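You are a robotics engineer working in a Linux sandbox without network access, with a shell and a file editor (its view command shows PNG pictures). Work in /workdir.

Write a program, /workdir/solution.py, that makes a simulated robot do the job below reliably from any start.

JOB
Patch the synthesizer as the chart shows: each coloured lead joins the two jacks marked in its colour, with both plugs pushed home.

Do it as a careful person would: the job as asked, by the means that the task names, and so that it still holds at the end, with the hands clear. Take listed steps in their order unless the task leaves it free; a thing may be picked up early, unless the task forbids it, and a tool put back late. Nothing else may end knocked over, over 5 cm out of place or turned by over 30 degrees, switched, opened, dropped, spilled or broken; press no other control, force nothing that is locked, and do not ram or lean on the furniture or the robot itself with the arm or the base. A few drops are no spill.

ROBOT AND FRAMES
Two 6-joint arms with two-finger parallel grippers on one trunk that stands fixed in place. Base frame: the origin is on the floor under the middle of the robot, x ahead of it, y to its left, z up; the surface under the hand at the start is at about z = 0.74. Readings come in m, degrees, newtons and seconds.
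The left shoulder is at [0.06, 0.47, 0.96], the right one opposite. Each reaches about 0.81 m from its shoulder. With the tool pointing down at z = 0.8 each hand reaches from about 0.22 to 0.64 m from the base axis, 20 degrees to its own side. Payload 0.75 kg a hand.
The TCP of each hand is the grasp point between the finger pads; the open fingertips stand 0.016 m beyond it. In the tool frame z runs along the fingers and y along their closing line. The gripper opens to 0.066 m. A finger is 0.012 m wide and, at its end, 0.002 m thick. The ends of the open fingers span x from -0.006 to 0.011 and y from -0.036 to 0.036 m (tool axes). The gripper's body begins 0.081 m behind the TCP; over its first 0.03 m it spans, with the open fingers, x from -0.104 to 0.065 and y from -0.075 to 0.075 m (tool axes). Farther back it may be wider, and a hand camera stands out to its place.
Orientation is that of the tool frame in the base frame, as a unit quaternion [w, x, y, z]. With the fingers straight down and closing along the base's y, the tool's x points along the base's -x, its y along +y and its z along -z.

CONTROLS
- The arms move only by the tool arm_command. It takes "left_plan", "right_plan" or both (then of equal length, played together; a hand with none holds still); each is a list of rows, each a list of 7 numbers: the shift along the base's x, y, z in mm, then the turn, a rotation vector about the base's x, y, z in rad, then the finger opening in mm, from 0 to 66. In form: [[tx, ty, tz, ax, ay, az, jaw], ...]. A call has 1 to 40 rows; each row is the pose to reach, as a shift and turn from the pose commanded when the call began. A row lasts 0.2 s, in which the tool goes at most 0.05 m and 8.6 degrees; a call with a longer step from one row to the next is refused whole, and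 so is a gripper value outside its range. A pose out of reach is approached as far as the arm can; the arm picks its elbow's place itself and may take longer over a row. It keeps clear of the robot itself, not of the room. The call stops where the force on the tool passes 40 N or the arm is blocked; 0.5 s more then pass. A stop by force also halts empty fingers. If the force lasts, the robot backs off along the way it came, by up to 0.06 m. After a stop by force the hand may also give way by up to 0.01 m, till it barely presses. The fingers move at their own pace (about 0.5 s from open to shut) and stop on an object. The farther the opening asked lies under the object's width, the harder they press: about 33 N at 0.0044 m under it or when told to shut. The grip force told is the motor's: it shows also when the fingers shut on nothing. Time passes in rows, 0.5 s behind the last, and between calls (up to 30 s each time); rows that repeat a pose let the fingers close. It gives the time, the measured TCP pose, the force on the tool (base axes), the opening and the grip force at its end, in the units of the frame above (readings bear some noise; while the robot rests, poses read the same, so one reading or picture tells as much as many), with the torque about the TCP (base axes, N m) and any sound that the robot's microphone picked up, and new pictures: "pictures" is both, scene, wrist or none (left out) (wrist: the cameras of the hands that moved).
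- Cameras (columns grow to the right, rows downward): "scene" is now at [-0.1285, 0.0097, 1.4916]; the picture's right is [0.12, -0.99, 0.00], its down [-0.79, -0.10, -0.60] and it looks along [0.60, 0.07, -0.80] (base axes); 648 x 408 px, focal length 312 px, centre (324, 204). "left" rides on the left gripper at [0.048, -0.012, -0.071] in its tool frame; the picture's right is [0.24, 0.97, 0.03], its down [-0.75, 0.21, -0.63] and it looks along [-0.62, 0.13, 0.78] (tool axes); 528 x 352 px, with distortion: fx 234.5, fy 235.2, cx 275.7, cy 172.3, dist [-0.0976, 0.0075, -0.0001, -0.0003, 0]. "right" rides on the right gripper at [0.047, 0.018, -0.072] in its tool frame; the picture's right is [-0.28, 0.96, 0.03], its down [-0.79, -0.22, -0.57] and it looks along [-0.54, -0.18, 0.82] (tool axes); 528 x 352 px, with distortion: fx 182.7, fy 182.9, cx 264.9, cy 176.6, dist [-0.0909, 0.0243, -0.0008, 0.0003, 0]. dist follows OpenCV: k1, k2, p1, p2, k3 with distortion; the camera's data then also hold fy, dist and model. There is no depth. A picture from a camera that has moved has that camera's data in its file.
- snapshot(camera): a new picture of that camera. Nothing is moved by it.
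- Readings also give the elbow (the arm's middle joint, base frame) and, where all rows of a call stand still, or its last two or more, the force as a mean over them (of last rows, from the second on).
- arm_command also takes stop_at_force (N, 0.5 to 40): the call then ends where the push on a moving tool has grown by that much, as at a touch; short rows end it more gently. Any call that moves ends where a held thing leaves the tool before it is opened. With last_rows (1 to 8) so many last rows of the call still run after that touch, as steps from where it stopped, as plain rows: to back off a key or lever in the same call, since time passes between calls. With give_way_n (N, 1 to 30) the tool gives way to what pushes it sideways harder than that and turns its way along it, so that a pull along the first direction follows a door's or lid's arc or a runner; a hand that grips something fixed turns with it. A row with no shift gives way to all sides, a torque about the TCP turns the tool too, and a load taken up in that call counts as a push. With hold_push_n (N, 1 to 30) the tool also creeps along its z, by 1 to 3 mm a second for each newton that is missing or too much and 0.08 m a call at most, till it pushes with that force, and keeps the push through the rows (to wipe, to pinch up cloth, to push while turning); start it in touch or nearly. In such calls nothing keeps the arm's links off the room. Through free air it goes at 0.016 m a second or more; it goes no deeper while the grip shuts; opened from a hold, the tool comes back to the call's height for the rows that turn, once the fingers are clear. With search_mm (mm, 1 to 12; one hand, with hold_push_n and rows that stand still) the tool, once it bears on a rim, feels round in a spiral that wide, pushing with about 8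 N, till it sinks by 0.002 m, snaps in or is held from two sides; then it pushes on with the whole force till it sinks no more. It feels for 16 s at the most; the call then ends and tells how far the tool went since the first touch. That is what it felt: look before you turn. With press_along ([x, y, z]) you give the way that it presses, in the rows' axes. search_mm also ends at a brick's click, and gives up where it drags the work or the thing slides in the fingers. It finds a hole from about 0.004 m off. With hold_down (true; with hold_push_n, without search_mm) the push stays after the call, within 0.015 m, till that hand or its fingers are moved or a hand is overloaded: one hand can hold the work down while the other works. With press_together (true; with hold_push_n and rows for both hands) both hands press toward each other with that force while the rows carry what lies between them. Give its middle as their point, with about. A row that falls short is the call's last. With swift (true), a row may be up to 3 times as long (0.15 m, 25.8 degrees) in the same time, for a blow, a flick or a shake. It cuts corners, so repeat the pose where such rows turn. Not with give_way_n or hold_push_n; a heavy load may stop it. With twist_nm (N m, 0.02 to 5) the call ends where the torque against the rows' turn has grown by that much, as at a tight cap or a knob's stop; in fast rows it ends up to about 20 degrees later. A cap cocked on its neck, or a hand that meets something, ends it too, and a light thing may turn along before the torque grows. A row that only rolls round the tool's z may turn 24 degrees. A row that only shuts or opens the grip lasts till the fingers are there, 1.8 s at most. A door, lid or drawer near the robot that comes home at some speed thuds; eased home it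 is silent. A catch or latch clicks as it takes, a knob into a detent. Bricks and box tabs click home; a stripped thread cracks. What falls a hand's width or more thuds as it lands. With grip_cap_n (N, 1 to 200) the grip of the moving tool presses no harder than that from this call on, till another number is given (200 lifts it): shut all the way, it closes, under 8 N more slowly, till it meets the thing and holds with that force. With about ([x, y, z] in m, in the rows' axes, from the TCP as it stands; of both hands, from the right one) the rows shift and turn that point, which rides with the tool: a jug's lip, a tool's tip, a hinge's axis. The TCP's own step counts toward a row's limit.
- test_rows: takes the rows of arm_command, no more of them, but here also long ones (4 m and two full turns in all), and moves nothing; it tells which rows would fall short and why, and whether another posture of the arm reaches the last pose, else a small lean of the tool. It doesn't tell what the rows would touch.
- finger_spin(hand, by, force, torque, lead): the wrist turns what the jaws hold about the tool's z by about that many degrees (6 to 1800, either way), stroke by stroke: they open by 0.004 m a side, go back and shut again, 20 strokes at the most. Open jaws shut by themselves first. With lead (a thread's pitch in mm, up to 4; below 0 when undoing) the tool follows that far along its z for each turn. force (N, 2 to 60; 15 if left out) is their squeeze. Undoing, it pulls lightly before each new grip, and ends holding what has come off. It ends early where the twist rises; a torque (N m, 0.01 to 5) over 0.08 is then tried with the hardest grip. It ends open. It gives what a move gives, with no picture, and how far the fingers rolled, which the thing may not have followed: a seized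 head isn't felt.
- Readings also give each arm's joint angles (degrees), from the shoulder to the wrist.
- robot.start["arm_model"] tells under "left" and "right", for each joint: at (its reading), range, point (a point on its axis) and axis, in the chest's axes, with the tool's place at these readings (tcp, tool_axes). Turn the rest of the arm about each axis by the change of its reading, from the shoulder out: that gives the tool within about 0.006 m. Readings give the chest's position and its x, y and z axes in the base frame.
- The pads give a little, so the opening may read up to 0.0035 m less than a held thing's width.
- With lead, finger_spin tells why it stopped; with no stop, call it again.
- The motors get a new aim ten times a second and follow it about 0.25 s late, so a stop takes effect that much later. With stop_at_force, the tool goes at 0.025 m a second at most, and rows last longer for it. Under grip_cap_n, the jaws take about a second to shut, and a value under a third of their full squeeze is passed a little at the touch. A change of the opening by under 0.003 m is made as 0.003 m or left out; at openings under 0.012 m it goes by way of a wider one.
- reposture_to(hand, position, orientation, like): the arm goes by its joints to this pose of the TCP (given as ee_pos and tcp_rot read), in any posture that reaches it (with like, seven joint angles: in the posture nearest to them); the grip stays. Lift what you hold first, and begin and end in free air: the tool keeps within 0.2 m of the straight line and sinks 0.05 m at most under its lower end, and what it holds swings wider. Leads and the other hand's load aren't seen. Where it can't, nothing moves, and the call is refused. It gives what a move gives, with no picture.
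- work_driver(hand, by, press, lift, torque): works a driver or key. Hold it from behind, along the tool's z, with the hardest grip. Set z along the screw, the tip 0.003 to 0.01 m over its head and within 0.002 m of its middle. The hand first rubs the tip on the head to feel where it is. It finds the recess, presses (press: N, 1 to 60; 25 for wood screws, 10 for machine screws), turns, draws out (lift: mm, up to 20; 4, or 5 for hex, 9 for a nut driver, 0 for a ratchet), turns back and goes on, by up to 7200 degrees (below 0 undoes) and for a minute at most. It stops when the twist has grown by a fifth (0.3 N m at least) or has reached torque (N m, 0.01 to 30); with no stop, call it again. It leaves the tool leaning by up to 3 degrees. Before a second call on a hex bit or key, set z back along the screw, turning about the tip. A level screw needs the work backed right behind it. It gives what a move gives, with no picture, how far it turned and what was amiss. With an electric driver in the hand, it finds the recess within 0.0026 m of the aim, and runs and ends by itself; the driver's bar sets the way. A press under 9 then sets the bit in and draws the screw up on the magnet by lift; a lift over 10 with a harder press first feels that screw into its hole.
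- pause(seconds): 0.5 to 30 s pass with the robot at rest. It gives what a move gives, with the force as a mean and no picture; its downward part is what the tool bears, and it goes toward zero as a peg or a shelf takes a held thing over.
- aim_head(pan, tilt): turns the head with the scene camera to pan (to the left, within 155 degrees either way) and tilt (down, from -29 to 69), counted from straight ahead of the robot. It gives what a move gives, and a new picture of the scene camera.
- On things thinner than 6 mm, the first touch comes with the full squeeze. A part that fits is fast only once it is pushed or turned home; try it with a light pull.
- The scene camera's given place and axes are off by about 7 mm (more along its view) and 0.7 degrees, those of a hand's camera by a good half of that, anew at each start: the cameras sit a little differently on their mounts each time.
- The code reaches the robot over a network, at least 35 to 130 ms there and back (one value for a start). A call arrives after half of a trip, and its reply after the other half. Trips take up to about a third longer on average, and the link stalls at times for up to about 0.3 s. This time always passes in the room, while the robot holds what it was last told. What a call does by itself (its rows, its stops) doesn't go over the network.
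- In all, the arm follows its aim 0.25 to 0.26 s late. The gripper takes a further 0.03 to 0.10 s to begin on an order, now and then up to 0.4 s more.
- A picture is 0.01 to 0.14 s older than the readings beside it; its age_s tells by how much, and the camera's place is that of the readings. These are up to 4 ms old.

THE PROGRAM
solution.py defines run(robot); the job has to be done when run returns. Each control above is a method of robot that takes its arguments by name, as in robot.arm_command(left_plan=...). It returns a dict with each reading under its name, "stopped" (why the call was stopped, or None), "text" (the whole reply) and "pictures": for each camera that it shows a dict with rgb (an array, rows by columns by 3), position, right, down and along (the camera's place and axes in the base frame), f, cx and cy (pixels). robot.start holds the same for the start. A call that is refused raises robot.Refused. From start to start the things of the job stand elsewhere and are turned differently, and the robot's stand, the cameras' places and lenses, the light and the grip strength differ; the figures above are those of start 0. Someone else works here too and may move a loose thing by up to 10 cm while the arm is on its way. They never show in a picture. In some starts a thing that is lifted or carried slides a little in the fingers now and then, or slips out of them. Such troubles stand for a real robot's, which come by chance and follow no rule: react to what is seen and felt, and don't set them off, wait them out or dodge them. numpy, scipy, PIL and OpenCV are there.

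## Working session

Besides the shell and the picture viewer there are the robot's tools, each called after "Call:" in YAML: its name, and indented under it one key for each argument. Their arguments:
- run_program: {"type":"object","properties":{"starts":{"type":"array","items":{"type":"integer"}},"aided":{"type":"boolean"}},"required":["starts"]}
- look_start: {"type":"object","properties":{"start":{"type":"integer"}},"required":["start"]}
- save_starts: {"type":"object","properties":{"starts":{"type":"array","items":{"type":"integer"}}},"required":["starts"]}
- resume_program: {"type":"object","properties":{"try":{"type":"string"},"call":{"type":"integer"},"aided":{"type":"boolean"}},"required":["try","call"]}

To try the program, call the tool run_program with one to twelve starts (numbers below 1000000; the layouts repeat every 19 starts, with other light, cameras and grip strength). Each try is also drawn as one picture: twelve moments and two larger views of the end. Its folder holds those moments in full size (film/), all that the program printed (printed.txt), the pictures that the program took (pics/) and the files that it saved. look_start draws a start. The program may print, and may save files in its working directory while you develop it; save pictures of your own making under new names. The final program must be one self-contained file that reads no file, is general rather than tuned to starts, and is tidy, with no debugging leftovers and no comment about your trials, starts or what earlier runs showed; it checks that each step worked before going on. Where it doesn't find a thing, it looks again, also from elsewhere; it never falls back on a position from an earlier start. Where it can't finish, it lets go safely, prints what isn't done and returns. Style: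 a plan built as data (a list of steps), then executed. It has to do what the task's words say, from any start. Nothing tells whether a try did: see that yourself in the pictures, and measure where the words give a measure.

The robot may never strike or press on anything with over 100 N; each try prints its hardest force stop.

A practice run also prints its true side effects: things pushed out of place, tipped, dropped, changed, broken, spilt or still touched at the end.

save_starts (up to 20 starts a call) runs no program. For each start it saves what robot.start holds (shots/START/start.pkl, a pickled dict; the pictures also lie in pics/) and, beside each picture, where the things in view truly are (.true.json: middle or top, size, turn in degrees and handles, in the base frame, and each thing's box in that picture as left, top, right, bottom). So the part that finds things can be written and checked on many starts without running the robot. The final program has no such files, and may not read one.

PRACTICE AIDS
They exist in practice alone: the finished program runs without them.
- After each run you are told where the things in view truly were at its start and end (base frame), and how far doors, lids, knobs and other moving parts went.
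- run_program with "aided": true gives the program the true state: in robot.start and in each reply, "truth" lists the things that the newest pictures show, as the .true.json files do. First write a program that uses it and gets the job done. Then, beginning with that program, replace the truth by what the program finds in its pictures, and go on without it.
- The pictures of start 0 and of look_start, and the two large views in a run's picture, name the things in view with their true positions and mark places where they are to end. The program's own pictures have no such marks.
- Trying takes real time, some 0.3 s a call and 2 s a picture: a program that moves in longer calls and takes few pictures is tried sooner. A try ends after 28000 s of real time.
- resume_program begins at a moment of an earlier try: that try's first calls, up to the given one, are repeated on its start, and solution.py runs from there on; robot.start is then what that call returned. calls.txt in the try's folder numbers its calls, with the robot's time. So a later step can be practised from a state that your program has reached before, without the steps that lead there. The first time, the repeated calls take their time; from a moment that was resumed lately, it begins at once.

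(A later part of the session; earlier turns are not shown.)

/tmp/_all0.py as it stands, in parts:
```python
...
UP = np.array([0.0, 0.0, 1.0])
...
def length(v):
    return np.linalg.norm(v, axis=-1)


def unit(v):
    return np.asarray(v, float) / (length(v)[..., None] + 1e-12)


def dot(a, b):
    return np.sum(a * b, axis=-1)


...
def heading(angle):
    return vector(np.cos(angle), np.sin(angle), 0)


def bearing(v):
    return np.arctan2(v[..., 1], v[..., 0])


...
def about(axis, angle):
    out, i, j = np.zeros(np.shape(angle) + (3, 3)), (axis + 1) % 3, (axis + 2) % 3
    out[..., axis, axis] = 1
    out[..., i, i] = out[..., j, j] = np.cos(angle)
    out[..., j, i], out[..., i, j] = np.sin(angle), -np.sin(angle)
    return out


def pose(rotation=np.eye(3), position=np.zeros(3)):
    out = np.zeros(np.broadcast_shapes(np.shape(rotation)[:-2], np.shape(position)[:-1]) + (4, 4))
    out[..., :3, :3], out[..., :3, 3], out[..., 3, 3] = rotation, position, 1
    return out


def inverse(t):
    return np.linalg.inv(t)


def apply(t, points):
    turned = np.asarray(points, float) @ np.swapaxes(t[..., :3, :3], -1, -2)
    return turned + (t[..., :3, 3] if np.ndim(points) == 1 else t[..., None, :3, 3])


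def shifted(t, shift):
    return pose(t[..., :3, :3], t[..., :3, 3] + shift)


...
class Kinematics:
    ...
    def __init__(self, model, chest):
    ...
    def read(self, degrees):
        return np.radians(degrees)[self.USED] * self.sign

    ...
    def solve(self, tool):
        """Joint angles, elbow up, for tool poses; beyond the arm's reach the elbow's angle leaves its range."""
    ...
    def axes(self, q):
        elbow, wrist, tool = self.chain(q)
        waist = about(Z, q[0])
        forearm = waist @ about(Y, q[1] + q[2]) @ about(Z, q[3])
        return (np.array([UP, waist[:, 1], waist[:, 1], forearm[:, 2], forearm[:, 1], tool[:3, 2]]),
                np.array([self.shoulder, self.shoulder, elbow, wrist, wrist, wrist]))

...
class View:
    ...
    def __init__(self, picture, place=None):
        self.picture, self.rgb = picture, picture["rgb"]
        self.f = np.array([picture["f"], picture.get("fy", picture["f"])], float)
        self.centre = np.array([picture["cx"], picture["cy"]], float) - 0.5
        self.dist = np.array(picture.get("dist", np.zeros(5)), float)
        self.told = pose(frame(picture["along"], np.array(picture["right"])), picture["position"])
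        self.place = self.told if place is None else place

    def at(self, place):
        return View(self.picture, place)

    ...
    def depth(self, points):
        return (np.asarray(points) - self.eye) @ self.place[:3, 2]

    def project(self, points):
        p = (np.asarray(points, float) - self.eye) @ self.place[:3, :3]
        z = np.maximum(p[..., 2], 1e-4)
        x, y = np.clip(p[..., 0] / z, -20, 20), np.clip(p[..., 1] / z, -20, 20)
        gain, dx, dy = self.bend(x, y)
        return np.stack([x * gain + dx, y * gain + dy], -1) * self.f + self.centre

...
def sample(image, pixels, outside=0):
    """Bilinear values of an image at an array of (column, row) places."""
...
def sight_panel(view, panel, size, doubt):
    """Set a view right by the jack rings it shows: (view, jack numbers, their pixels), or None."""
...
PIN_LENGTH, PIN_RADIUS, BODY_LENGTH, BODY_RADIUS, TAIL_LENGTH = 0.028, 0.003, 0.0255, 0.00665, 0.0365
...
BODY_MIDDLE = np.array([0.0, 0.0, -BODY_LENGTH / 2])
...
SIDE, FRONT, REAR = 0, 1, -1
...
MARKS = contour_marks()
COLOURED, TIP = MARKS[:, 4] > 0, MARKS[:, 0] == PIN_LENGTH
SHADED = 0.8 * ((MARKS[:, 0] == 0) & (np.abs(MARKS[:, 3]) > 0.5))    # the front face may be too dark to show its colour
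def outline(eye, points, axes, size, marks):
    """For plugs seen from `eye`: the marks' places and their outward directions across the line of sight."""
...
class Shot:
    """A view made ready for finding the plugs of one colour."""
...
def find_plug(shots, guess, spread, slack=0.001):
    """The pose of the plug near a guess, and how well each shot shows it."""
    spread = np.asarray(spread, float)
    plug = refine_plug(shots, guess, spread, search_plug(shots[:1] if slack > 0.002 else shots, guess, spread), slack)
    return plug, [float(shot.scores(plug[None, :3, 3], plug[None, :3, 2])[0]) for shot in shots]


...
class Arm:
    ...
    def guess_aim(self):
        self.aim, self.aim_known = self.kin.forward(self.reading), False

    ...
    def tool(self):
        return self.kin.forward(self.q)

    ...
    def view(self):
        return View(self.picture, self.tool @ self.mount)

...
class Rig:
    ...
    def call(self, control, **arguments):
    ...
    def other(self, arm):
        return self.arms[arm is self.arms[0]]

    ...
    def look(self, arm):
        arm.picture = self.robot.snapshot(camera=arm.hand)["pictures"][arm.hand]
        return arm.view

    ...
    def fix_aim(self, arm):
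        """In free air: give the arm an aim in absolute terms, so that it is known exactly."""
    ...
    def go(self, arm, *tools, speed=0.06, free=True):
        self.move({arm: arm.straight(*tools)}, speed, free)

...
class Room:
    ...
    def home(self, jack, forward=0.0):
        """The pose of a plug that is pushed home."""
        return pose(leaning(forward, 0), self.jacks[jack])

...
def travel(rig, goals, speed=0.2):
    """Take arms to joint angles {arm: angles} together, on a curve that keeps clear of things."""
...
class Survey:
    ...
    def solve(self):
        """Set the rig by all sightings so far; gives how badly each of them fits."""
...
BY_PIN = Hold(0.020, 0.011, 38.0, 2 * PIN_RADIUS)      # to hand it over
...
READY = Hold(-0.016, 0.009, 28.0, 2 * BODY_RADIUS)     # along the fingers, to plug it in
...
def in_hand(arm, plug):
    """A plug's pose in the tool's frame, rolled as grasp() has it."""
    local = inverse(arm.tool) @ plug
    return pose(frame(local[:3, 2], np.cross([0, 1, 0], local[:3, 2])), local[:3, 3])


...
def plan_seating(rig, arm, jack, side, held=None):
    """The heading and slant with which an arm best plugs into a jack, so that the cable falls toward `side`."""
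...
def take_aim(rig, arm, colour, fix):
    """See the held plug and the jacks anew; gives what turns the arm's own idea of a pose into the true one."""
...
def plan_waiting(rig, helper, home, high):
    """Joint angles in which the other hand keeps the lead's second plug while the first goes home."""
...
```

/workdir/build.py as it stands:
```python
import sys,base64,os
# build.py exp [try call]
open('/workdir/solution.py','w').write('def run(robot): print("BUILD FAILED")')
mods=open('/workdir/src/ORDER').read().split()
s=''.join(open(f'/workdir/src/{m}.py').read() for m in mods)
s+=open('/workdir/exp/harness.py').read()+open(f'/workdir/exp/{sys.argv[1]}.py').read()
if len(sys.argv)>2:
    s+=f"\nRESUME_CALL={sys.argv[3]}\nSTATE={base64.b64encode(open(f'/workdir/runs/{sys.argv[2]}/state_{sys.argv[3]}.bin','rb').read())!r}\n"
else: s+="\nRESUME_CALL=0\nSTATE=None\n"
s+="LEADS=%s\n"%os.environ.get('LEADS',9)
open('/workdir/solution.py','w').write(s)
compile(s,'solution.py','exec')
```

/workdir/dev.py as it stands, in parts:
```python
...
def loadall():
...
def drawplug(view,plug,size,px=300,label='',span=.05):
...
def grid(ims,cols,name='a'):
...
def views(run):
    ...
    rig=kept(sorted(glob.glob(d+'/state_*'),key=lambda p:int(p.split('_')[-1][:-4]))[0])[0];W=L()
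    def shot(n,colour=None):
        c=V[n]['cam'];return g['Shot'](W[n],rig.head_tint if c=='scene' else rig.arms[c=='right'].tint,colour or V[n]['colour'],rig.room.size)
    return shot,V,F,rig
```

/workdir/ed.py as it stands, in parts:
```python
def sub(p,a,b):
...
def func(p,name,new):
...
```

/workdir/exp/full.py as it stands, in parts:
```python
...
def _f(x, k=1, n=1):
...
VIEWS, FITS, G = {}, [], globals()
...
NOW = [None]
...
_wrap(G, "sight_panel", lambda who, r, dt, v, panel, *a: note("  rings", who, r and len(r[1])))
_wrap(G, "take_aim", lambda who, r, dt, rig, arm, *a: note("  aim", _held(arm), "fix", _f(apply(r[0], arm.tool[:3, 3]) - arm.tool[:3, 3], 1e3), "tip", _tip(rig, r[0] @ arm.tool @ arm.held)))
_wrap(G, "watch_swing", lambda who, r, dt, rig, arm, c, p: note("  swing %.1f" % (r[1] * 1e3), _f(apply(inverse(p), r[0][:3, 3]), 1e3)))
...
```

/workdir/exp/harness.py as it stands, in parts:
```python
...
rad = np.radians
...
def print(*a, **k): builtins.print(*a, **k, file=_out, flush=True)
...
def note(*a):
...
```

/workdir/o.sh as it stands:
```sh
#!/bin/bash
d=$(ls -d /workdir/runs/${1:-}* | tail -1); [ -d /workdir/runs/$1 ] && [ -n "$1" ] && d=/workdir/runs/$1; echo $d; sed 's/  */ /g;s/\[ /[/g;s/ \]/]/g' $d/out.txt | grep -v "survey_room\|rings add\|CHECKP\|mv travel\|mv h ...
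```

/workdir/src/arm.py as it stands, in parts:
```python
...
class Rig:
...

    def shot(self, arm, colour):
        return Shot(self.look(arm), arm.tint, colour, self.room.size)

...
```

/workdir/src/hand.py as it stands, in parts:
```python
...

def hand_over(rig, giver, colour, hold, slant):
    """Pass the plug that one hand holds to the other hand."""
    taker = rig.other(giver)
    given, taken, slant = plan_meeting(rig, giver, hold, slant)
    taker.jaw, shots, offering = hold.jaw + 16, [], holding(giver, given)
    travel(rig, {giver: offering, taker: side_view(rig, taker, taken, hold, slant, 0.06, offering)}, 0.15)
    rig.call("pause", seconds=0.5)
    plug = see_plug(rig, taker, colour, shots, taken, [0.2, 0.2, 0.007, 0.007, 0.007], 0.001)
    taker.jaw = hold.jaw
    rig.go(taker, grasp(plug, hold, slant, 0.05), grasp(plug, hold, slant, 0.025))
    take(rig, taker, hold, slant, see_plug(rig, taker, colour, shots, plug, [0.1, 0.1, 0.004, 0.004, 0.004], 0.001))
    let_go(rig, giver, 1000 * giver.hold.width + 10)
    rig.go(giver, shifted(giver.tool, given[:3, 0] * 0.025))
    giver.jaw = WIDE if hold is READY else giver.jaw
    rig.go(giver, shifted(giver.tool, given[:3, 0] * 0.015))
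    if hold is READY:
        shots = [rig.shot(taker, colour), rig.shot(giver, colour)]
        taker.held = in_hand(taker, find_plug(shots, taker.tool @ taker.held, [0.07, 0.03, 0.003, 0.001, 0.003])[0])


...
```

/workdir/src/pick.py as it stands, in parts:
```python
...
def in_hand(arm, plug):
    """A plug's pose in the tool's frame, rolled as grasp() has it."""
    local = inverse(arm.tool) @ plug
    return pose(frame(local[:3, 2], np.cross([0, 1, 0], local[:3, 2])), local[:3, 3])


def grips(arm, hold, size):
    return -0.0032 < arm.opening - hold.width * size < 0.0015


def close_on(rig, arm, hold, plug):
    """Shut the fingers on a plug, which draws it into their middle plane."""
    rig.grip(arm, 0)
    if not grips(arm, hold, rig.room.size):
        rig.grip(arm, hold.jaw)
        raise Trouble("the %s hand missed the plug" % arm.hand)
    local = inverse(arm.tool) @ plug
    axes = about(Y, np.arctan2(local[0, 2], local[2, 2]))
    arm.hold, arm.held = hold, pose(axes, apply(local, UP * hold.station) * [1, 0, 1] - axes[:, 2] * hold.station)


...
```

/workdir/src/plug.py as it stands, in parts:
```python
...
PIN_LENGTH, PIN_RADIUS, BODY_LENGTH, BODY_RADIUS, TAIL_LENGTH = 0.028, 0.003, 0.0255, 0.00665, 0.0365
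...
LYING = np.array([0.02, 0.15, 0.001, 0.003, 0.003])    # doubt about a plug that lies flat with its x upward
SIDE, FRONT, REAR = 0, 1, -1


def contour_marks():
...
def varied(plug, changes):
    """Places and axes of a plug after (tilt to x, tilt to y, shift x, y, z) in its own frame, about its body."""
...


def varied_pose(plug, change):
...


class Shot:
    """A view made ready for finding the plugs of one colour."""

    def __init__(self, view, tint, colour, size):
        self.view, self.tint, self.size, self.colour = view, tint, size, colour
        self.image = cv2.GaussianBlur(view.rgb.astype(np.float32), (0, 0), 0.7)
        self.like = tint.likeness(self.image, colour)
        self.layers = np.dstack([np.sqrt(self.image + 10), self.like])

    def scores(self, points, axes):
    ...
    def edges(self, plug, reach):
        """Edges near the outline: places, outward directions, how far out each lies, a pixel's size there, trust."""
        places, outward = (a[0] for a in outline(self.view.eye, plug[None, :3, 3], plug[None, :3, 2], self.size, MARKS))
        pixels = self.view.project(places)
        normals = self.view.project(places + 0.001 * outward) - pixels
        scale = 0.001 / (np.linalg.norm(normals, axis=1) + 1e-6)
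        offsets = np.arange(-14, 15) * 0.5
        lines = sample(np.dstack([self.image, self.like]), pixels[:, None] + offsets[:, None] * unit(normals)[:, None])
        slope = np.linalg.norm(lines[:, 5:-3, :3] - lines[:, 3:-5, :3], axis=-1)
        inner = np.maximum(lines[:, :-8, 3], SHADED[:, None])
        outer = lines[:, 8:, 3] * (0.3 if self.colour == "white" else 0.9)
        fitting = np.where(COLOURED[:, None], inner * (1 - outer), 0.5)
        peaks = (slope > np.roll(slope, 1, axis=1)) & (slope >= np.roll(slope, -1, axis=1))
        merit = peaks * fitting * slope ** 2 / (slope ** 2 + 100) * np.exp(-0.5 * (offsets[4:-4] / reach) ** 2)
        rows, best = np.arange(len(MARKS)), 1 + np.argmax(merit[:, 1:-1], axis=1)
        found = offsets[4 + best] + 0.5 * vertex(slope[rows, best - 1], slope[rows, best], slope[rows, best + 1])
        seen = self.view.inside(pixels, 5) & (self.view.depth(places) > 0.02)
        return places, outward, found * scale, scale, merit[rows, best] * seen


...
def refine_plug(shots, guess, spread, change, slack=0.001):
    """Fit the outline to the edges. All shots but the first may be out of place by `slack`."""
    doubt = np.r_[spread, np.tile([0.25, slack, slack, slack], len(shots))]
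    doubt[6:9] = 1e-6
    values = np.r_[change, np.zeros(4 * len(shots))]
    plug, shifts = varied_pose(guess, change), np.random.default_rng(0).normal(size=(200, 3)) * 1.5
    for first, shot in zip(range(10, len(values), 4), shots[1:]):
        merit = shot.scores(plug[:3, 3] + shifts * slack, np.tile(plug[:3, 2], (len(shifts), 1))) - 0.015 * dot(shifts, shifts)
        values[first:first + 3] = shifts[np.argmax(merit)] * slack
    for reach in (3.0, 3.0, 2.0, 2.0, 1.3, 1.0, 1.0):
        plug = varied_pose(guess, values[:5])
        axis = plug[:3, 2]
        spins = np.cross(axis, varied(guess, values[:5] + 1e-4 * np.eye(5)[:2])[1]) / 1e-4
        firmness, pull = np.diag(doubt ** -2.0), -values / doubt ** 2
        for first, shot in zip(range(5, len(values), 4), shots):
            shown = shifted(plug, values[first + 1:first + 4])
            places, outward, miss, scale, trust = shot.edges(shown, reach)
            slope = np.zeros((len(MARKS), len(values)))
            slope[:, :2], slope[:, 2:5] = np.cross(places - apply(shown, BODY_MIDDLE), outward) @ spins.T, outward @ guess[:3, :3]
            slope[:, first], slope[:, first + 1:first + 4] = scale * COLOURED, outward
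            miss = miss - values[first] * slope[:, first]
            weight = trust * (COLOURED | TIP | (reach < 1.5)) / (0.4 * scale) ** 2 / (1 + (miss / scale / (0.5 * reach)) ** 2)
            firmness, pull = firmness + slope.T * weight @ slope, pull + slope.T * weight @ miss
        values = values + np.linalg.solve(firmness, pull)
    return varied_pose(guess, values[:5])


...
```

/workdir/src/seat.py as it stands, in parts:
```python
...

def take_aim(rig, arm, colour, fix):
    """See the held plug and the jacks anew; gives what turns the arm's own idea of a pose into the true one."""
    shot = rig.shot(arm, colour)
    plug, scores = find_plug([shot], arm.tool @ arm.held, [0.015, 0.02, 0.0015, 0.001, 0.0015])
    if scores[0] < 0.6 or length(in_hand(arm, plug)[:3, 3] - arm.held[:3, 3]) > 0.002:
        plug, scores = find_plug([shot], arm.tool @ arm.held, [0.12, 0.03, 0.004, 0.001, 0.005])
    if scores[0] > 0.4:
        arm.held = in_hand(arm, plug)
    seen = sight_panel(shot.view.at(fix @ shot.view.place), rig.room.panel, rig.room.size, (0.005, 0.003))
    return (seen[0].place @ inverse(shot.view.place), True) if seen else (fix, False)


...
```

View /workdir/v/a.png

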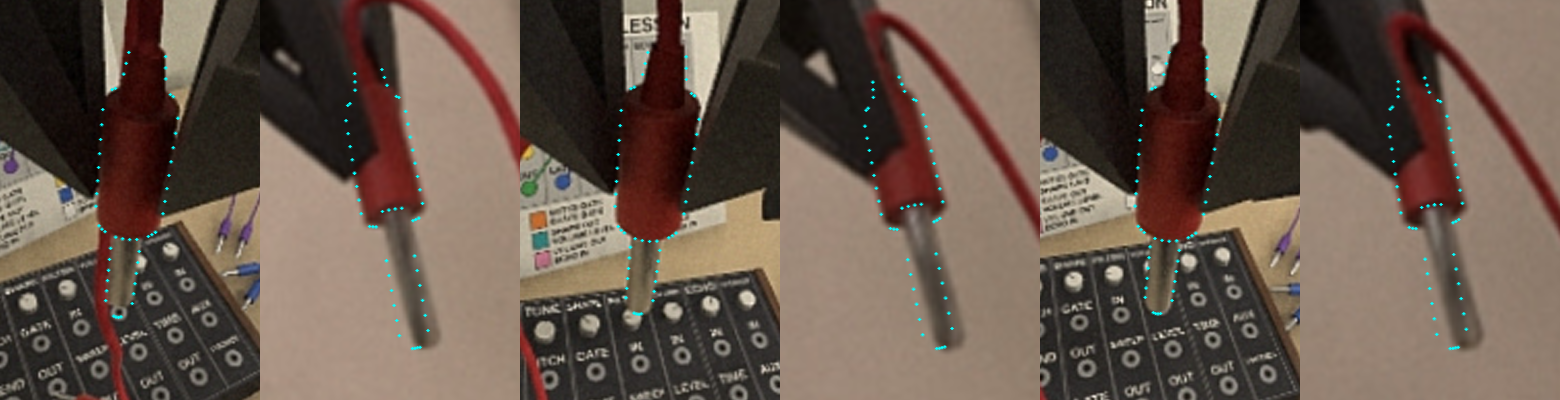

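```bash
cd /workdir && python - <<'E'
from ed import *
sub('plug','''    def __init__(self, view, tint, colour, size):
        self.view, self.tint, self.size, self.colour = view, tint, size, colour
''','''    def __init__(self, view, tint, colour, size, part=WHOLE):
        self.view, self.tint, self.size, self.colour, self.part = view, tint, size, colour, part
''')
sub('plug','''"""A view made ready for finding the plugs of one colour."""''','''"""A view made ready for finding the plugs of one colour by the part of them that shows."""''')
sub('plug','''SIDE, FRONT, REAR = 0, 1, -1
''','''SIDE, FRONT, REAR = 0, 1, -1
WHOLE, BODY_ONLY, FRONT_ONLY = (-1, 1), (-1, 0.001), (-0.007, 1)
''')
func('plug','scores','''    def shows(self, stations):
        return (stations > self.part[0]) & (stations < self.part[1])

    def scores(self, points, axes):
        """From 0 to 1: how much of each plug's outline is an edge, with the lead's colour inside the body."""
        def core(*stations):
            stations = np.array(stations)[self.shows(np.array(stations)), None] * self.size
            return sample(self.like, self.view.project(points[:, None] + stations * axes[:, None])).mean(axis=1)

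        some = np.nonzero(self.shows(MARKS[:, 0]))[0][1::2]
        places, outward = outline(self.view.eye, points, axes, self.size, MARKS[some])
        step = np.maximum(0.0016, 1.2 * length(points - self.view.eye) / self.view.f[0])[:, None, None]
        inner, outer = (sample(self.layers, self.view.project(places + way * step * outward)) for way in (-1, 1))
        contrast = np.sum((inner[..., :3] - outer[..., :3]) ** 2, axis=-1)
        contrast = contrast / (contrast + 0.7)
        border = contrast if self.colour == "white" else 0.25 * contrast + 0.75 * (1 - outer[..., 3])
        body = (np.maximum(inner[..., 3], SHADED[some]) * border)[:, COLOURED[some]].mean(axis=1)
        body = (0.75 * body + 0.25) * core(-0.033, -0.028, -0.02, -0.012, -0.005)
        if self.part is BODY_ONLY:
            return body
        pin = 0.5 * contrast[:, ~(COLOURED | TIP)[some]].mean(axis=1) + 0.5 * contrast[:, TIP[some]].mean(axis=1)
        bare = 1 - 0.3 * core(0.012, 0.018, 0.024) * (self.colour != "white")
        return body * bare * (1 + (pin - 0.8) * (0.2 if self.part is WHOLE else 0.8))''')
sub('plug',"(self.view.depth(places) > 0.02)","(self.view.depth(places) > 0.02) & self.shows(MARKS[:, 0])")
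sub('plug',"(COLOURED | TIP | (reach < 1.5))","(COLOURED | TIP | (reach < 1.5) | (shot.part is FRONT_ONLY))")
sub('arm','''    def shot(self, arm, colour):
        return Shot(self.look(arm), arm.tint, colour, self.room.size)''','''    def shot(self, arm, colour, part=WHOLE):
        return Shot(self.look(arm), arm.tint, colour, self.room.size, part)''')
sub('./dev',"def shot(n,colour=None):","def shot(n,part=None,colour=None):")
sub('./dev',"colour or V[n]['colour'],rig.room.size)","colour or V[n]['colour'],rig.room.size,part or g['WHOLE'])")
E
cat > t3.py <<'E'
from dev import *; loadall()
np.set_printoptions(precision=2)
ims=[]
for run,n in ((23,195),(20,100),(21,100)):
    shot,V,F,rig=views(run);f=[f for f in F if f['n']==[n,n+1]][0];T=V[n]['tool']
    def sh(p,s=''): h=inverse(T)@p;print(apply(h,BODY_MIDDLE)*1e3,np.degrees([np.arctan2(h[0,2],h[2,2]),h[1,2]]),apply(h,UP*.029)*1e3,np.array(s))
    print(apply(inverse(f['guess']),shot(n+1).view.eye));sh(f['guess'])
    p2,s=find_plug([shot(n+1,FRONT_ONLY)],f['guess'],[0.1, 0.003, 0.003, 0.003, 0.003]);sh(p2,s)
    g=pose(p2[:3,:3],apply(f['guess'],BODY_MIDDLE))@pose(position=-BODY_MIDDLE)
    p,s=find_plug([shot(n,BODY_ONLY)],g,[0.003, 0.02, 0.002, 0.001, 0.002]);sh(p,s)
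    ims+=[drawplug(shot(n).view,p,rig.room.size,400)[:,70:330],drawplug(shot(n+1).view,p2,rig.room.size,400)[:,70:330]]
grid(ims,6)
E
python t3.py
```

```text
[-0.05 -0.13  0.05]
[ 3.66 -0.   11.91] [23.  0.] [19.97 -0.   50.35] 
[ 3.11 -0.69 14.7 ] [21.37 -0.  ] [18.32 -0.69 53.58] [0.89]
[ 1.    0.04 12.84] [21.36 -0.74] [16.21 -0.5  51.72] [0.77]
[-0.02 -0.13  0.06]
[ 3.19  0.   12.13] [23.16 -0.  ] [19.61 -0.   50.51] 
[ 3.58 -0.42 13.98] [23.03 -0.  ] [19.91 -0.42 52.4 ] [0.85]
[ 1.95  0.03 12.86] [23.04 -0.7 ] [18.29 -0.48 51.28] [0.76]
[-0.04 -0.12  0.06]
[ 3.29 -0.   11.27] [22.81  0.  ] [19.48 -0.   49.75] 
[ 3.75 -1.09 13.67] [22.51  0.02] [19.73 -1.08 52.24] [0.84]
[ 2.33  0.08 11.96] [22.52  0.22] [18.32  0.25 50.53] [0.8]
```

View /workdir/v/a.png

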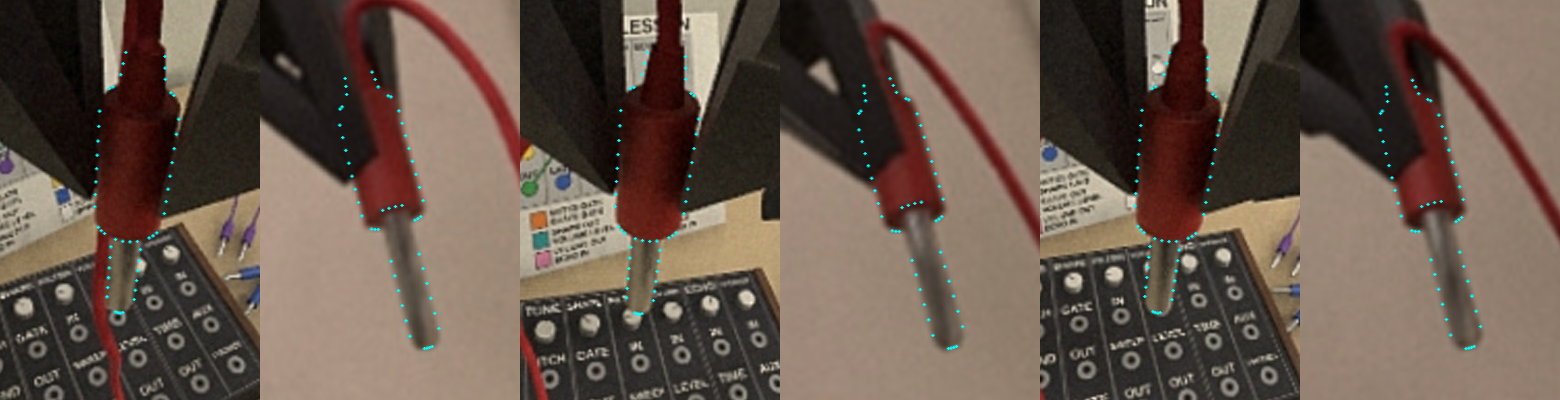

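```bash
cd /workdir && python - <<'E'
from ed import *
sub('hand','''        shots = [rig.shot(taker, colour), rig.shot(giver, colour)]
        taker.held = in_hand(taker, find_plug(shots, taker.tool @ taker.held, [0.07, 0.03, 0.003, 0.001, 0.003])[0])
''','''        see_slant(rig, taker, colour)
''')
sub('hand','''def hand_over(''','''def pivoted(held, angle):
    """A plug's pose in the hand after it has turned between the finger pads."""
    return held @ pose(about(Y, angle), BODY_MIDDLE) @ pose(position=-BODY_MIDDLE)


def see_slant(rig, arm, colour):
    """A hand's own camera cannot tell how its plug slants, but the other hand's can."""
    guess = arm.tool @ arm.held
    plug, scores = find_plug([rig.shot(rig.other(arm), colour, FRONT_ONLY)], guess, [0.08, 0.003, 0.003, 0.003, 0.003])
    if scores[0] > 0.55:
        arm.held = pivoted(arm.held, dot(plug[:3, 2], guess[:3, 0]))


def hand_over(''')
func('seat','take_aim','''def take_aim(rig, arm, colour, fix):
    """See the held plug and the jacks anew; gives what turns the arm's own idea of a pose into the true one."""
    shot = rig.shot(arm, colour, BODY_ONLY)
    plug, scores = find_plug([shot], arm.tool @ centred(arm.held, arm.hold), [0.002, 0.012, 0.0015, 0.001, 0.002])
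    if scores[0] > 0.4:
        arm.held = in_hand(arm, plug)
    seen = sight_panel(shot.view.at(fix @ shot.view.place), rig.room.panel, rig.room.size, (0.005, 0.003))
    return (seen[0].place @ inverse(shot.view.place), True) if seen else (fix, False)''')
sub('pick','''    local = inverse(arm.tool) @ plug
    axes = about(Y, np.arctan2(local[0, 2], local[2, 2]))
    arm.hold, arm.held = hold, pose(axes, apply(local, UP * hold.station) * [1, 0, 1] - axes[:, 2] * hold.station)
''','''    arm.hold, arm.held = hold, centred(inverse(arm.tool) @ plug, hold)
''')
sub('pick','''def grips(''','''def centred(held, hold):
    """A plug's pose in the tool's frame once the fingers have drawn it into their middle plane."""
    axes = about(Y, np.arctan2(held[0, 2], held[2, 2]))
    return pose(axes, apply(held, UP * hold.station) * [1, 0, 1] - axes[:, 2] * hold.station)


def grips(''')
sub('pick','''    """Shut the fingers on a plug, which draws it into their middle plane."""
''','')
E
cat > exp/ins.py <<'E'
def main(robot,state):
  try:
    rig,_=state;arm,H=rig.arms;room=rig.room;arm.hold=READY;H.hold=BY_PIN;NOW[0]='red'
    arm.held=pose(about(Y,rad(21.4)),[.001,0,.01284])@pose(position=-BODY_MIDDLE)
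    pin=PIN_LENGTH*room.size;fix=pose()
    def over(h,f=0,s=0): return inverse(fix)@shifted(home,UP*(pin+h)+heading(forward)*f+heading(forward+np.pi/2)*s)@inverse(arm.held)
    def tip(tag):
        d=about(Z,-forward)@(apply(fix@arm.tool@arm.held,UP*pin)-home[:3,3]);note('@',tag,_f(d,1e3),'F',_f(rig.reply['left_force'],1,0));return d
    for jack,mode,f,s in [(0,'d',0,0),(1,'d',0,0),(9,'d',0,0),(8,'d',0,0),(0,'d',-4,0),(1,'d',-4,2),(9,'d',-4,-2),(8,'d',-4,0),(2,'d',-4,3),(10,'d',-4,-3),(0,'s',3,0),(1,'s',0,3),(9,'s',-3,0),(8,'s',0,-3),(2,'d',0,0)]:
        f/=1e3;s/=1e3
        forward=plan_seating(rig,arm,jack,0,arm.held)[0][0];home=room.home(jack,forward)
        note('@@@',jack,mode,f,s)
        if jack==0 and f==0: travel(rig,{arm:arm.kin.solve(over(.1)),H:plan_waiting(rig,H,home,arm.kin.solve(over(.1)))},.15)
        rig.go(arm,over(.035),over(.018));fix=take_aim(rig,arm,'red',fix)[0]
        rig.go(arm,over(.004,f,s),speed=.03);tip('above')
        if mode=='d':
            rig.go(arm,over(-.004,f,s),speed=.02,free=False);d=tip('down');rig.look(arm)
            for k in range(4):
                if d[2]<-.0025: break
                f+=.002;rig.go(arm,over(-.0045,f,s),speed=.02,free=False);d=tip('drag')
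            rig.go(arm,over(-.008,f,s),speed=.02,free=False);tip('deep')
        else:
            r=rig.call('arm_command',left_plan=[[0.]*7]*2,hold_push_n=6,search_mm=6,press_along=[0,0,-1]);arm.guess_aim();tip('search')
            note('@',[l for l in r['text'].split('\n') if not l.startswith(('left_','right_','chest','head','time'))])
        rig.look(arm)
        rig.go(arm,shifted(arm.tool,UP*.035),free=False);rig.fix_aim(arm)
  finally: pickle.dump((VIEWS, FITS), open("views.pkl", "wb"))
E
sed -i "s|s+=open('/workdir/exp/harness.py').read()+open(f'/workdir/exp/{sys.argv\[1\]}.py').read()|s+=''.join(open(f'/workdir/exp/{e}.py').read() for e in ['harness']+sys.argv[1].split(','))|" build.py; python build.py full,ins 023_start0 212 && echo ok
```

```text
ok
```

Call:
resume_program:
  try: "023_start0"
  call: 212

```text
start 0: the program ran to its end; ended at 533 s after 139 calls; force stops 0; side effects: patch red a is still touched; patch red b is still touched; patch red is still touched; picture: runs/024_start0/film.png
truly, at the start (base frame, m): red patch lead middle [0.455, -0.305, 0.743]; red plug middle [0.41, -0.213, 0.747], turned 5.0 degrees; red plug middle [0.47, -0.182, 0.747], turned 179.0 degrees; orange patch lead middle [0.455, 0.467, 0.743]; orange plug middle [0.398, 0.38, 0.747], turned -9.0 degrees; orange plug middle [0.447, 0.344, 0.747], turned 147.0 degrees; yellow patch lead middle [0.321, 0.441, 0.743]; yellow plug middle [0.33, 0.324, 0.747], turned -169.0 degrees; yellow plug middle [0.383, 0.348, 0.747], turned -158.0 degrees; green patch lead middle [0.613, 0.449, 0.743]; green plug middle [0.578, 0.348, 0.747], turned 162.0 degrees; green plug middle [0.593, 0.337, 0.747], turned 15.0 degrees; teal patch lead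 middle [0.677, 0.425, 0.743]; teal plug middle [0.637, 0.321, 0.747], turned 75.0 degrees; teal plug middle [0.688, 0.31, 0.747], turned 171.0 degrees; blue patch lead middle [0.501, -0.273, 0.745]
truly, at the end (base frame, m): red patch lead middle [0.54, 0.09, 0.915]; red plug middle [0.551, 0.141, 0.867], turned 92.0 degrees; red plug middle [0.476, 0.086, 0.963], turned 59.0 degrees; orange patch lead middle [0.457, 0.465, 0.743]; orange plug middle [0.397, 0.378, 0.747], turned -13.0 degrees; orange plug middle [0.447, 0.344, 0.747], turned 4.0 degrees; yellow patch lead middle [0.319, 0.439, 0.743]; yellow plug middle [0.331, 0.324, 0.747], turned -176.0 degrees; yellow plug middle [0.38, 0.345, 0.747], turned -164.0 degrees; green patch lead middle [0.613, 0.449, 0.743]; green plug middle [0.579, 0.348, 0.747], turned 161.0 degrees; green plug middle [0.593, 0.337, 0.747], turned -2.0 degrees; teal patch lead middle [0.677, 0.425, 0.743]; teal plug middle [0.637, 0.321, 0.747], turned 75.0 degrees; teal plug middle [0.688, 0.31, 0.747], turned 171.0 degrees; blue patch lead middle [0.551, -0.259, 0.743]
```

```bash
cd /workdir && ./o.sh | grep -v "mv main\|fit take\|rings" | cut -c1-330 | head -150
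```

```text
/workdir/runs/024_start0
[212 t=0] @@@ 0 d 0.0 0.0
[212 t=0] opt plan_waiting 0.1 0.47 0.09 0.94 -0.06 0.22 0.82 cpu 0.1
[215 t=336] aim held 5.6 0.3 25.0 phi 21.4 fix 0.4 0.2 -0.1 tip 1.0 0.7 20.2
[216 t=338] @ above -0.1 -1.3 4.6 F -1 -1 1
[217 t=340] @ down 0.8 -2.3 0.5 F -1 -1 8
[219 t=341] @ drag 1.7 -1.8 0.3 F -10 5 5
[220 t=343] @ drag 3.1 -1.1 0.6 F -11 5 5
[221 t=344] @ drag 5.3 -1.3 0.3 F -11 5 5
[222 t=346] @ drag 7.2 -1.2 0.3 F -10 5 6
[223 t=347] @ deep 10.3 -1.9 0.1 F -7 3 8
[225 t=349] @@@ 1 d 0.0 0.0
[227 t=351] aim held 6.2 0.5 26.2 phi 21.4 fix 0.5 0.3 -0.1 tip 0.9 -0.7 18.8
[228 t=353] @ above -0.5 0.5 3.9 F 0 -2 3
[229 t=354] @ down 0.3 -0.4 -1.0 F 1 0 7
[231 t=355] @ drag 2.0 -1.3 -1.0 F -9 4 3
[232 t=357] @ drag 4.6 -1.5 -1.3 F -7 4 4
[233 t=358] @ drag 6.1 0.6 -3.6 F -7 4 1
[234 t=360] @ deep 6.4 0.9 -6.5 F -11 7 2
[236 t=361] @@@ 9 d 0.0 0.0
[238 t=363] aim held 5.8 0.7 27.3 phi 21.4 fix 0.5 0.4 -0.9 tip 0.5 0.4 16.9
[239 t=365] @ above 0.4 0.4 3.9 F 0 -0 3
[240 t=367] @ down 0.6 -0.2 -2.6 F -0 1 5
[242 t=368] @ deep 1.3 -0.5 -2.7 F -1 1 7
[244 t=370] @@@ 8 d 0.0 0.0
[246 t=372] aim held 5.9 0.7 27.3 phi 21.4 fix 0.5 0.2 -0.1 tip 1.3 0.4 18.2
[247 t=374] @ above 0.6 0.2 4.4 F 1 -1 3
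[248 t=375] @ down 1.6 -0.0 -2.1 F 1 -0 7
[250 t=377] @ drag 2.0 -0.3 -2.1 F -5 4 5
[251 t=378] @ drag 4.6 -0.7 -2.4 F -9 4 3
[252 t=379] @ drag 5.5 -0.8 -2.7 F -8 4 3
[253 t=381] @ deep 9.1 -0.2 -4.3 F -3 3 4
[255 t=382] @@@ 0 d -0.004 0.0
[257 t=384] aim held 6.2 0.7 27.0 phi 21.4 fix 0.5 0.1 -0.1 tip -0.7 0.6 17.9
[258 t=386] @ above -4.0 0.7 4.7 F 1 -1 2
[259 t=388] @ down -2.9 0.0 -2.3 F -1 1 3
[261 t=389] @ drag -2.9 0.2 -2.5 F -7 2 4
[262 t=390] @ drag -1.2 -0.2 -2.4 F -12 5 4
[263 t=392] @ drag 0.1 -0.7 -2.7 F -11 6 3
[264 t=393] @ deep 2.2 -1.9 -3.0 F -9 3 7
[266 t=395] @@@ 1 d -0.004 0.002
[268 t=397] aim held 6.4 0.7 26.5 phi 21.5 fix 0.7 0.3 -0.0 tip -0.6 -0.6 20.6
[269 t=398] @ above -3.5 3.1 5.2 F -0 -0 4
[270 t=400] @ down -3.4 2.8 -2.0 F -2 1 4
[272 t=402] @ drag -0.5 1.1 -2.0 F -3 2 1
[273 t=403] @ drag -0.3 1.0 -2.1 F -10 4 2
[274 t=404] @ drag -0.1 1.2 -2.1 F -9 5 4
[275 t=405] @ drag 1.2 0.6 -2.1 F -10 6 5
[276 t=407] @ deep 3.8 0.3 -2.9 F -10 5 5
[278 t=408] @@@ 9 d -0.004 -0.002
[280 t=411] aim held 6.8 0.6 25.7 phi 21.5 fix 0.6 0.5 -0.5 tip -0.5 0.1 19.2
[281 t=412] @ above -4.7 -3.0 5.0 F 1 1 4
[282 t=414] @ down -4.2 -2.7 -2.5 F -1 -0 4
[284 t=415] @ drag -4.0 -2.6 -2.5 F -9 5 4
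[285 t=417] @ deep -1.2 -3.1 -2.9 F -4 3 6
[287 t=419] @@@ 8 d -0.004 0.0
[289 t=421] aim held 6.7 0.6 26.4 phi 21.5 fix 0.5 0.2 0.1 tip -0.0 0.1 18.8
[290 t=423] @ above -3.5 0.9 4.0 F 1 1 4
[291 t=424] @ down -4.1 0.5 -2.9 F -1 1 4
[293 t=426] @ deep -4.1 0.5 -2.9 F -5 2 8
[295 t=428] @@@ 2 d -0.004 0.003
[297 t=431] aim held 7.0 0.6 25.7 phi 21.5 fix 0.6 0.3 -0.3 tip 0.5 1.1 18.8
[298 t=432] @ above -2.5 4.3 5.0 F -0 0 4
[299 t=434] @ down -3.4 3.6 -2.6 F 2 -0 6
[301 t=436] @ deep -3.4 3.6 -2.7 F -8 7 7
[303 t=437] @@@ 10 d -0.004 -0.003
[305 t=439] aim held 7.1 0.6 25.3 phi 21.5 fix 0.8 0.6 -0.4 tip 10.3 4.7 29.1
[306 t=442] @ above 12.4 2.2 21.4 F 8 -0 13
[307 t=444] @ down 8.1 9.5 -1.2 F 5 1 5
[309 t=446] @ drag 8.2 9.0 -2.5 F -2 8 4
[310 t=448] @ drag 7.9 8.6 -2.4 F -4 8 4
[311 t=450] @ drag 8.9 8.0 -2.4 F -6 9 4
[312 t=452] @ drag 9.2 7.4 -2.4 F -6 9 5
[313 t=453] @ deep 11.4 5.7 -2.8 F -4 7 7
[315 t=455] @@@ 0 s 0.003 0.0
[317 t=458] aim held 7.4 0.3 23.9 phi 21.5 fix 0.3 0.2 0.3 tip -3.1 0.3 18.1
[318 t=460] @ above 3.1 0.4 2.4 F -8 4 1
[319 t=478] @ search 6.1 -3.8 -9.8 F -6 3 8
[319 t=478] @ ["left joints allow a turn about the tool's z of: [210.0, -130.0]", 'the left tool went since the first touch: [-0.0022, -0.0019, -0.0081]']
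[322 t=480] @@@ 1 s 0.0 0.003
[324 t=482] aim held 5.7 -0.5 24.4 phi 21.5 fix 0.4 0.2 -0.2 tip 0.6 -2.6 16.4
[325 t=484] @ above -1.0 2.6 2.7 F 0 -2 3
[326 t=497] >> ['stopped in row 2 (left hand): it sank and bears again, or is held from two sides; the commanded pose is now the measured one']
[326 t=497] @ search 3.4 3.9 -17.9 F 4 -2 0
[326 t=497] @ ["left joints allow a turn about the tool's z of: [220.0, -130.0]", 'the left tool went since the first touch: [0.0023, 0.0014, -0.0071]', 'stopped in row 2 (left hand): it sank and bears again, or is held from two sides; the commanded pose is now the measured one']
[329 t=500] @@@ 9 s -0.003 0.0
[331 t=502] aim held 3.2 0.1 25.5 phi 21.5 fix 0.5 0.4 -0.4 tip 2.9 0.2 16.1
[332 t=504] @ above -3.5 -0.0 1.8 F 1 -0 2
[333 t=509] >> ['stopped in row 2 (left hand): it sank and bears again, or is held from two sides; the commanded pose is now the measured one']
[333 t=509] @ search 0.5 -0.2 -26.6 F -2 2 0
[333 t=509] @ ["left joints allow a turn about the tool's z of: [220.0, -120.0]", 'the left tool went since the first touch: [0.0036, -0.0002, -0.0066]', 'stopped in row 2 (left hand): it sank and bears again, or is held from two sides; the commanded pose is now the measured one']
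[336 t=512] @@@ 8 s 0.0 -0.003
[338 t=514] aim held 4.8 0.1 27.6 phi 21.5 fix 0.2 0.4 0.1 tip -2.0 0.8 14.5
[339 t=516] @ above -2.0 -1.8 1.1 F -3 2 2
[340 t=521] >> ['stopped in row 2 (left hand): it sank and bears again, or is held from two sides; the commanded pose is now the measured one']
[340 t=521] @ search 2.8 -3.9 -36.8 F -2 1 2
[340 t=521] @ ["left joints allow a turn about the tool's z of: [220.0, -130.0]", 'the left tool went since the first touch: [0.0023, 0.0001, -0.0072]', 'stopped in row 2 (left hand): it sank and bears again, or is held from two sides; the commanded pose is now the measured one']
[343 t=524] @@@ 2 d 0.0 0.0
[345 t=526] aim held 6.7 -1.2 29.0 phi 21.5 fix 0.6 -0.1 -0.6 tip -1.1 -1.1 15.3
[346 t=528] @ above -0.1 -0.0 3.6 F -1 1 3
[347 t=530] @ down -0.1 -0.6 -4.2 F 0 -0 2
[349 t=531] @ deep -0.7 -0.1 -9.5 F -2 2 3
```

```bash
cd /workdir && cat > zj.py <<'E'
from dev import *; loadall()
# zj.py run cols n,n,n : zoom on the held plug and the jack
shot,V,F,rig=views(sys.argv[1]);ims=[]
for t in sys.argv[3].split(','):
  a,b=(t.split('-')*2)[:2]
  for n in [n for n in V if int(a)<=n<=int(b) and V[n]['cam']!='scene']:
    v=shot(n).view;c=v.project(apply(V[n]['tool'],[.013,0,.04]));k=2.3*234/v.f[0]
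    im=cv2.warpAffine((255*(v.rgb/255.)**.6).astype(np.uint8),np.array([[-k,0,95+k*c[0]],[0,-k,210+k*c[1]]]),(190,380),flags=cv2.INTER_CUBIC);cv2.putText(im,str(n),(3,14),0,.5,(255,255,0),1);ims.append(im)
grid(ims,int(sys.argv[2]))
E
python zj.py 24 8 215,218,224,227,230,235,238,241,257,260,317,320,324,327,345,348
```

```text
Traceback (most recent call last):
  File "/workdir/zj.py", line 3, in <module>
    shot,V,F,rig=views(sys.argv[1]);ims=[]
                 ~~~~~^^^^^^^^^^^^^
  File "/workdir/dev.py", line 60, in views
    rig=kept(sorted(glob.glob(d+'/state_*'),key=lambda p:int(p.split('_')[-1][:-4]))[0])[0];W=L()
             ~~~~~~~~~~~~~~~~~~~~~~~~~~~~~~~~~~~~~~~~~~~~~~~~~~~~~~~~~~~~~~~~~~~~~~~^^^
IndexError: list index out of range
```

View /workdir/v/a.png

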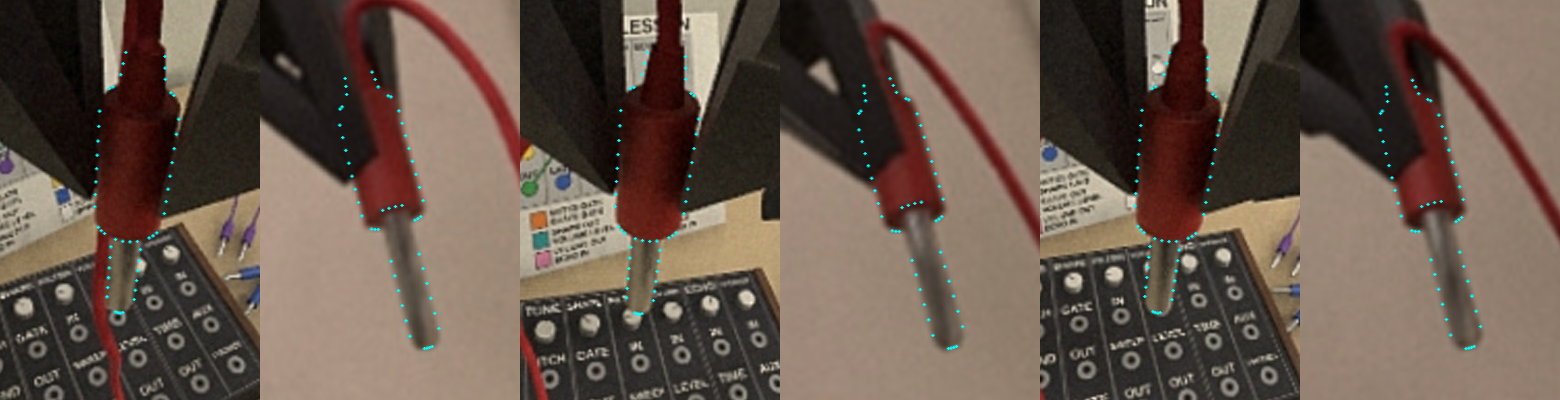

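```bash
cd /workdir && cp runs/023_start0/state_212.bin runs/024_start0/ && sed -i 's/    rig,_=state;arm/    checkpoint(state);rig,_=state;arm/' exp/ins.py && python zj.py 24 8 215,218,224,227,230,235,238,241,257,260,317,320,324,327,345,348
```

```text
(no output)
```

View /workdir/v/a.png

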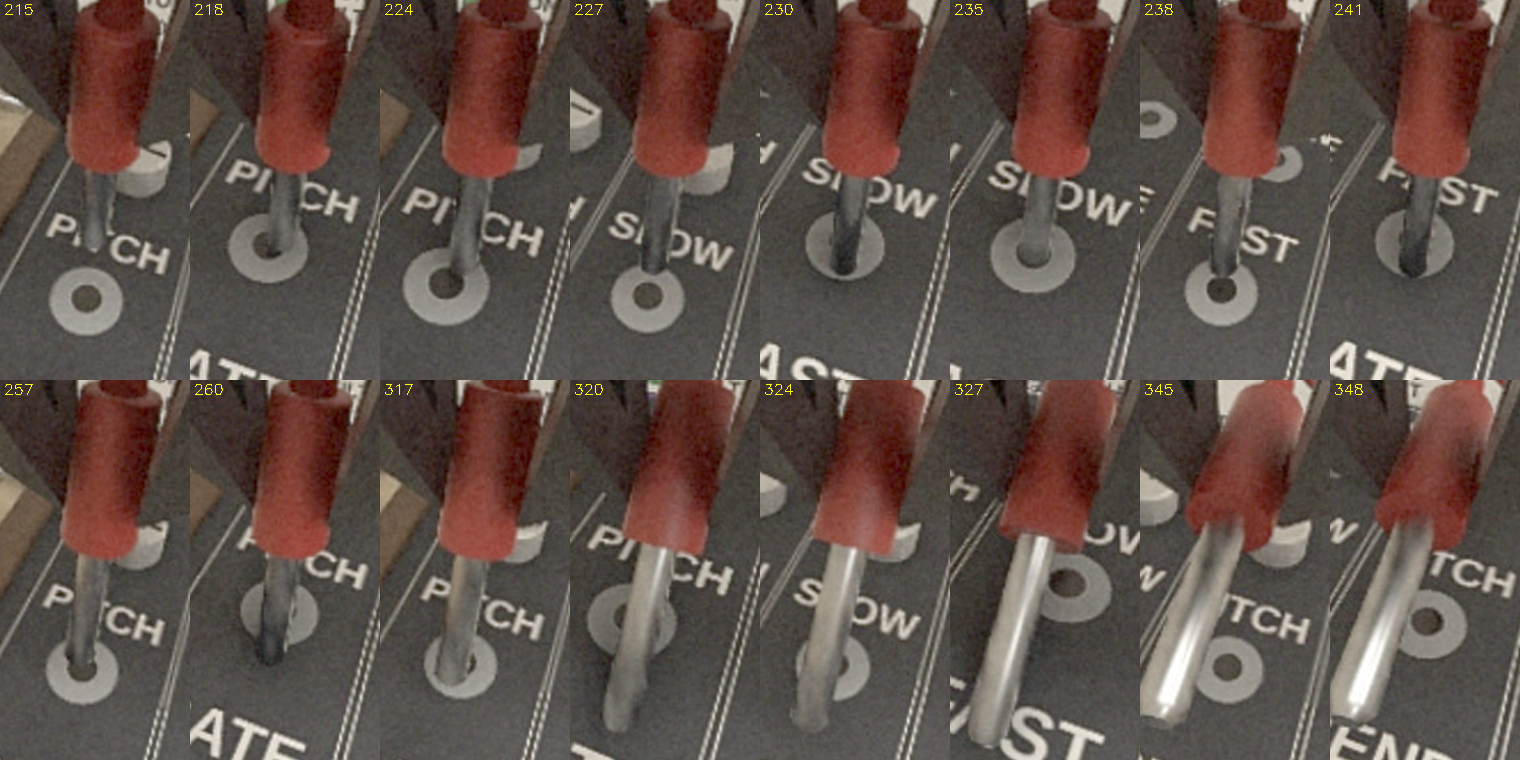

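```bash
cd /workdir && python - <<'E'
from ed import *
s=open('src/plug.py').read()+'''

def pin_evidence(shot, points, axes):
    """How well the picture's edges run along the pins of these plugs and round their tips, in pixels of outline."""
    across, down = (cv2.Sobel(shot.layers[..., :3].sum(axis=2), -1, *order) / 8 for order in ((1, 0), (0, 1)))
    grain = cv2.GaussianBlur(np.dstack([across ** 2 - down ** 2, 2 * across * down, across ** 2 + down ** 2]), (0, 0), 0.5)
    strength = grain[..., 2:]
    grain = grain[..., :2] / (cv2.dilate(strength, np.ones((3, 3)))[..., None] * 0.5 + strength * 0.5 + 0.12)
    ends = points + axes * (PIN_LENGTH - PIN_RADIUS) * shot.size
    sideways = unit(np.cross(axes, ends - shot.view.eye))
    onward = unit(np.cross(ends - shot.view.eye, sideways))
    angle = np.r_[[-1.0] * 12, np.linspace(-0.8, 0.8, 9), [1.0] * 12][:, None] * np.pi / 2
    back = np.r_[np.linspace(0.015, 0, 12), [0.0] * 9, np.linspace(0, 0.015, 12)][:, None]
    rim = np.sin(angle) * sideways[:, None] + np.cos(angle) * onward[:, None]
    pixels = shot.view.project(ends[:, None] + (rim * PIN_RADIUS - back * axes[:, None]) * shot.size)
    run = np.gradient(pixels, axis=1)
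    along = -dot(sample(grain, pixels), heading(2 * bearing(run))[..., :2])
    return np.sum((along - 0.1) * length(run) * (1 + 1.5 * np.cos(angle[:, 0])), axis=1)
'''
open('src/plug.py','w').write(s)
E
cat > t3.py <<'E'
from dev import *; loadall()
np.set_printoptions(precision=2)
ims=[]
held=pose(about(Y,rad(21.4)),[.001,0,.01284])@pose(position=-BODY_MIDDLE)
for run,ns in ((23,[195,215,217,220,226,232,242,244,249,288,290]),(24,[215,218,224,227,230,238,241,246,249,257,260,268,271,280,283,289,297,305,317]),(21,[100,132])):
  shot,V,F,rig=views(run)
  for n in ns:
    s=shot(n,BODY_ONLY);T=V[n]['tool']
    p,_=find_plug([s],T@held,[0.002, 0.012, 0.0015, 0.001, 0.002])
    ch=np.zeros((71,13,5));ch[...,0]=np.linspace(-.35,.35,71)[:,None];ch[...,1]=np.linspace(-.042,.042,13);ch=ch.reshape(-1,5)
    e=pin_evidence(s,*varied(p,ch));b=np.argmax(e);e2=e[np.abs(ch[:,0]-ch[b,0])>.045].max()
    p=varied_pose(p,ch[b]);v=s.view;c=v.project(apply(T,[.016,0,.05]));k=3.5
    M=np.array([[-k,0,95+k*c[0]],[0,-k,110+k*c[1]]])
    im=cv2.warpAffine((255*(v.rgb/255.)**.6).astype(np.uint8),M,(190,200),flags=cv2.INTER_CUBIC)
    b0=apply(p,UP*.025*s.size);q=v.project(b0)@M[:,:2].T+M[:,2];r=.003*s.size/v.depth(b0)*234*k
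    for a in np.linspace(0,np.pi,5): cv2.circle(im,tuple((q+r*np.array([np.cos(a),np.sin(a)])).round().astype(int).tolist()),1,(0,255,255),-1)
    cv2.putText(im,'%d %.0f %.1f e%.0f/%.0f'%(n,*np.degrees(ch[b,:2]),e[b],e2),(3,14),0,.45,(255,255,0),1);ims.append(im)
grid(ims,8)
E
python t3.py
```

```text
(no output)
```

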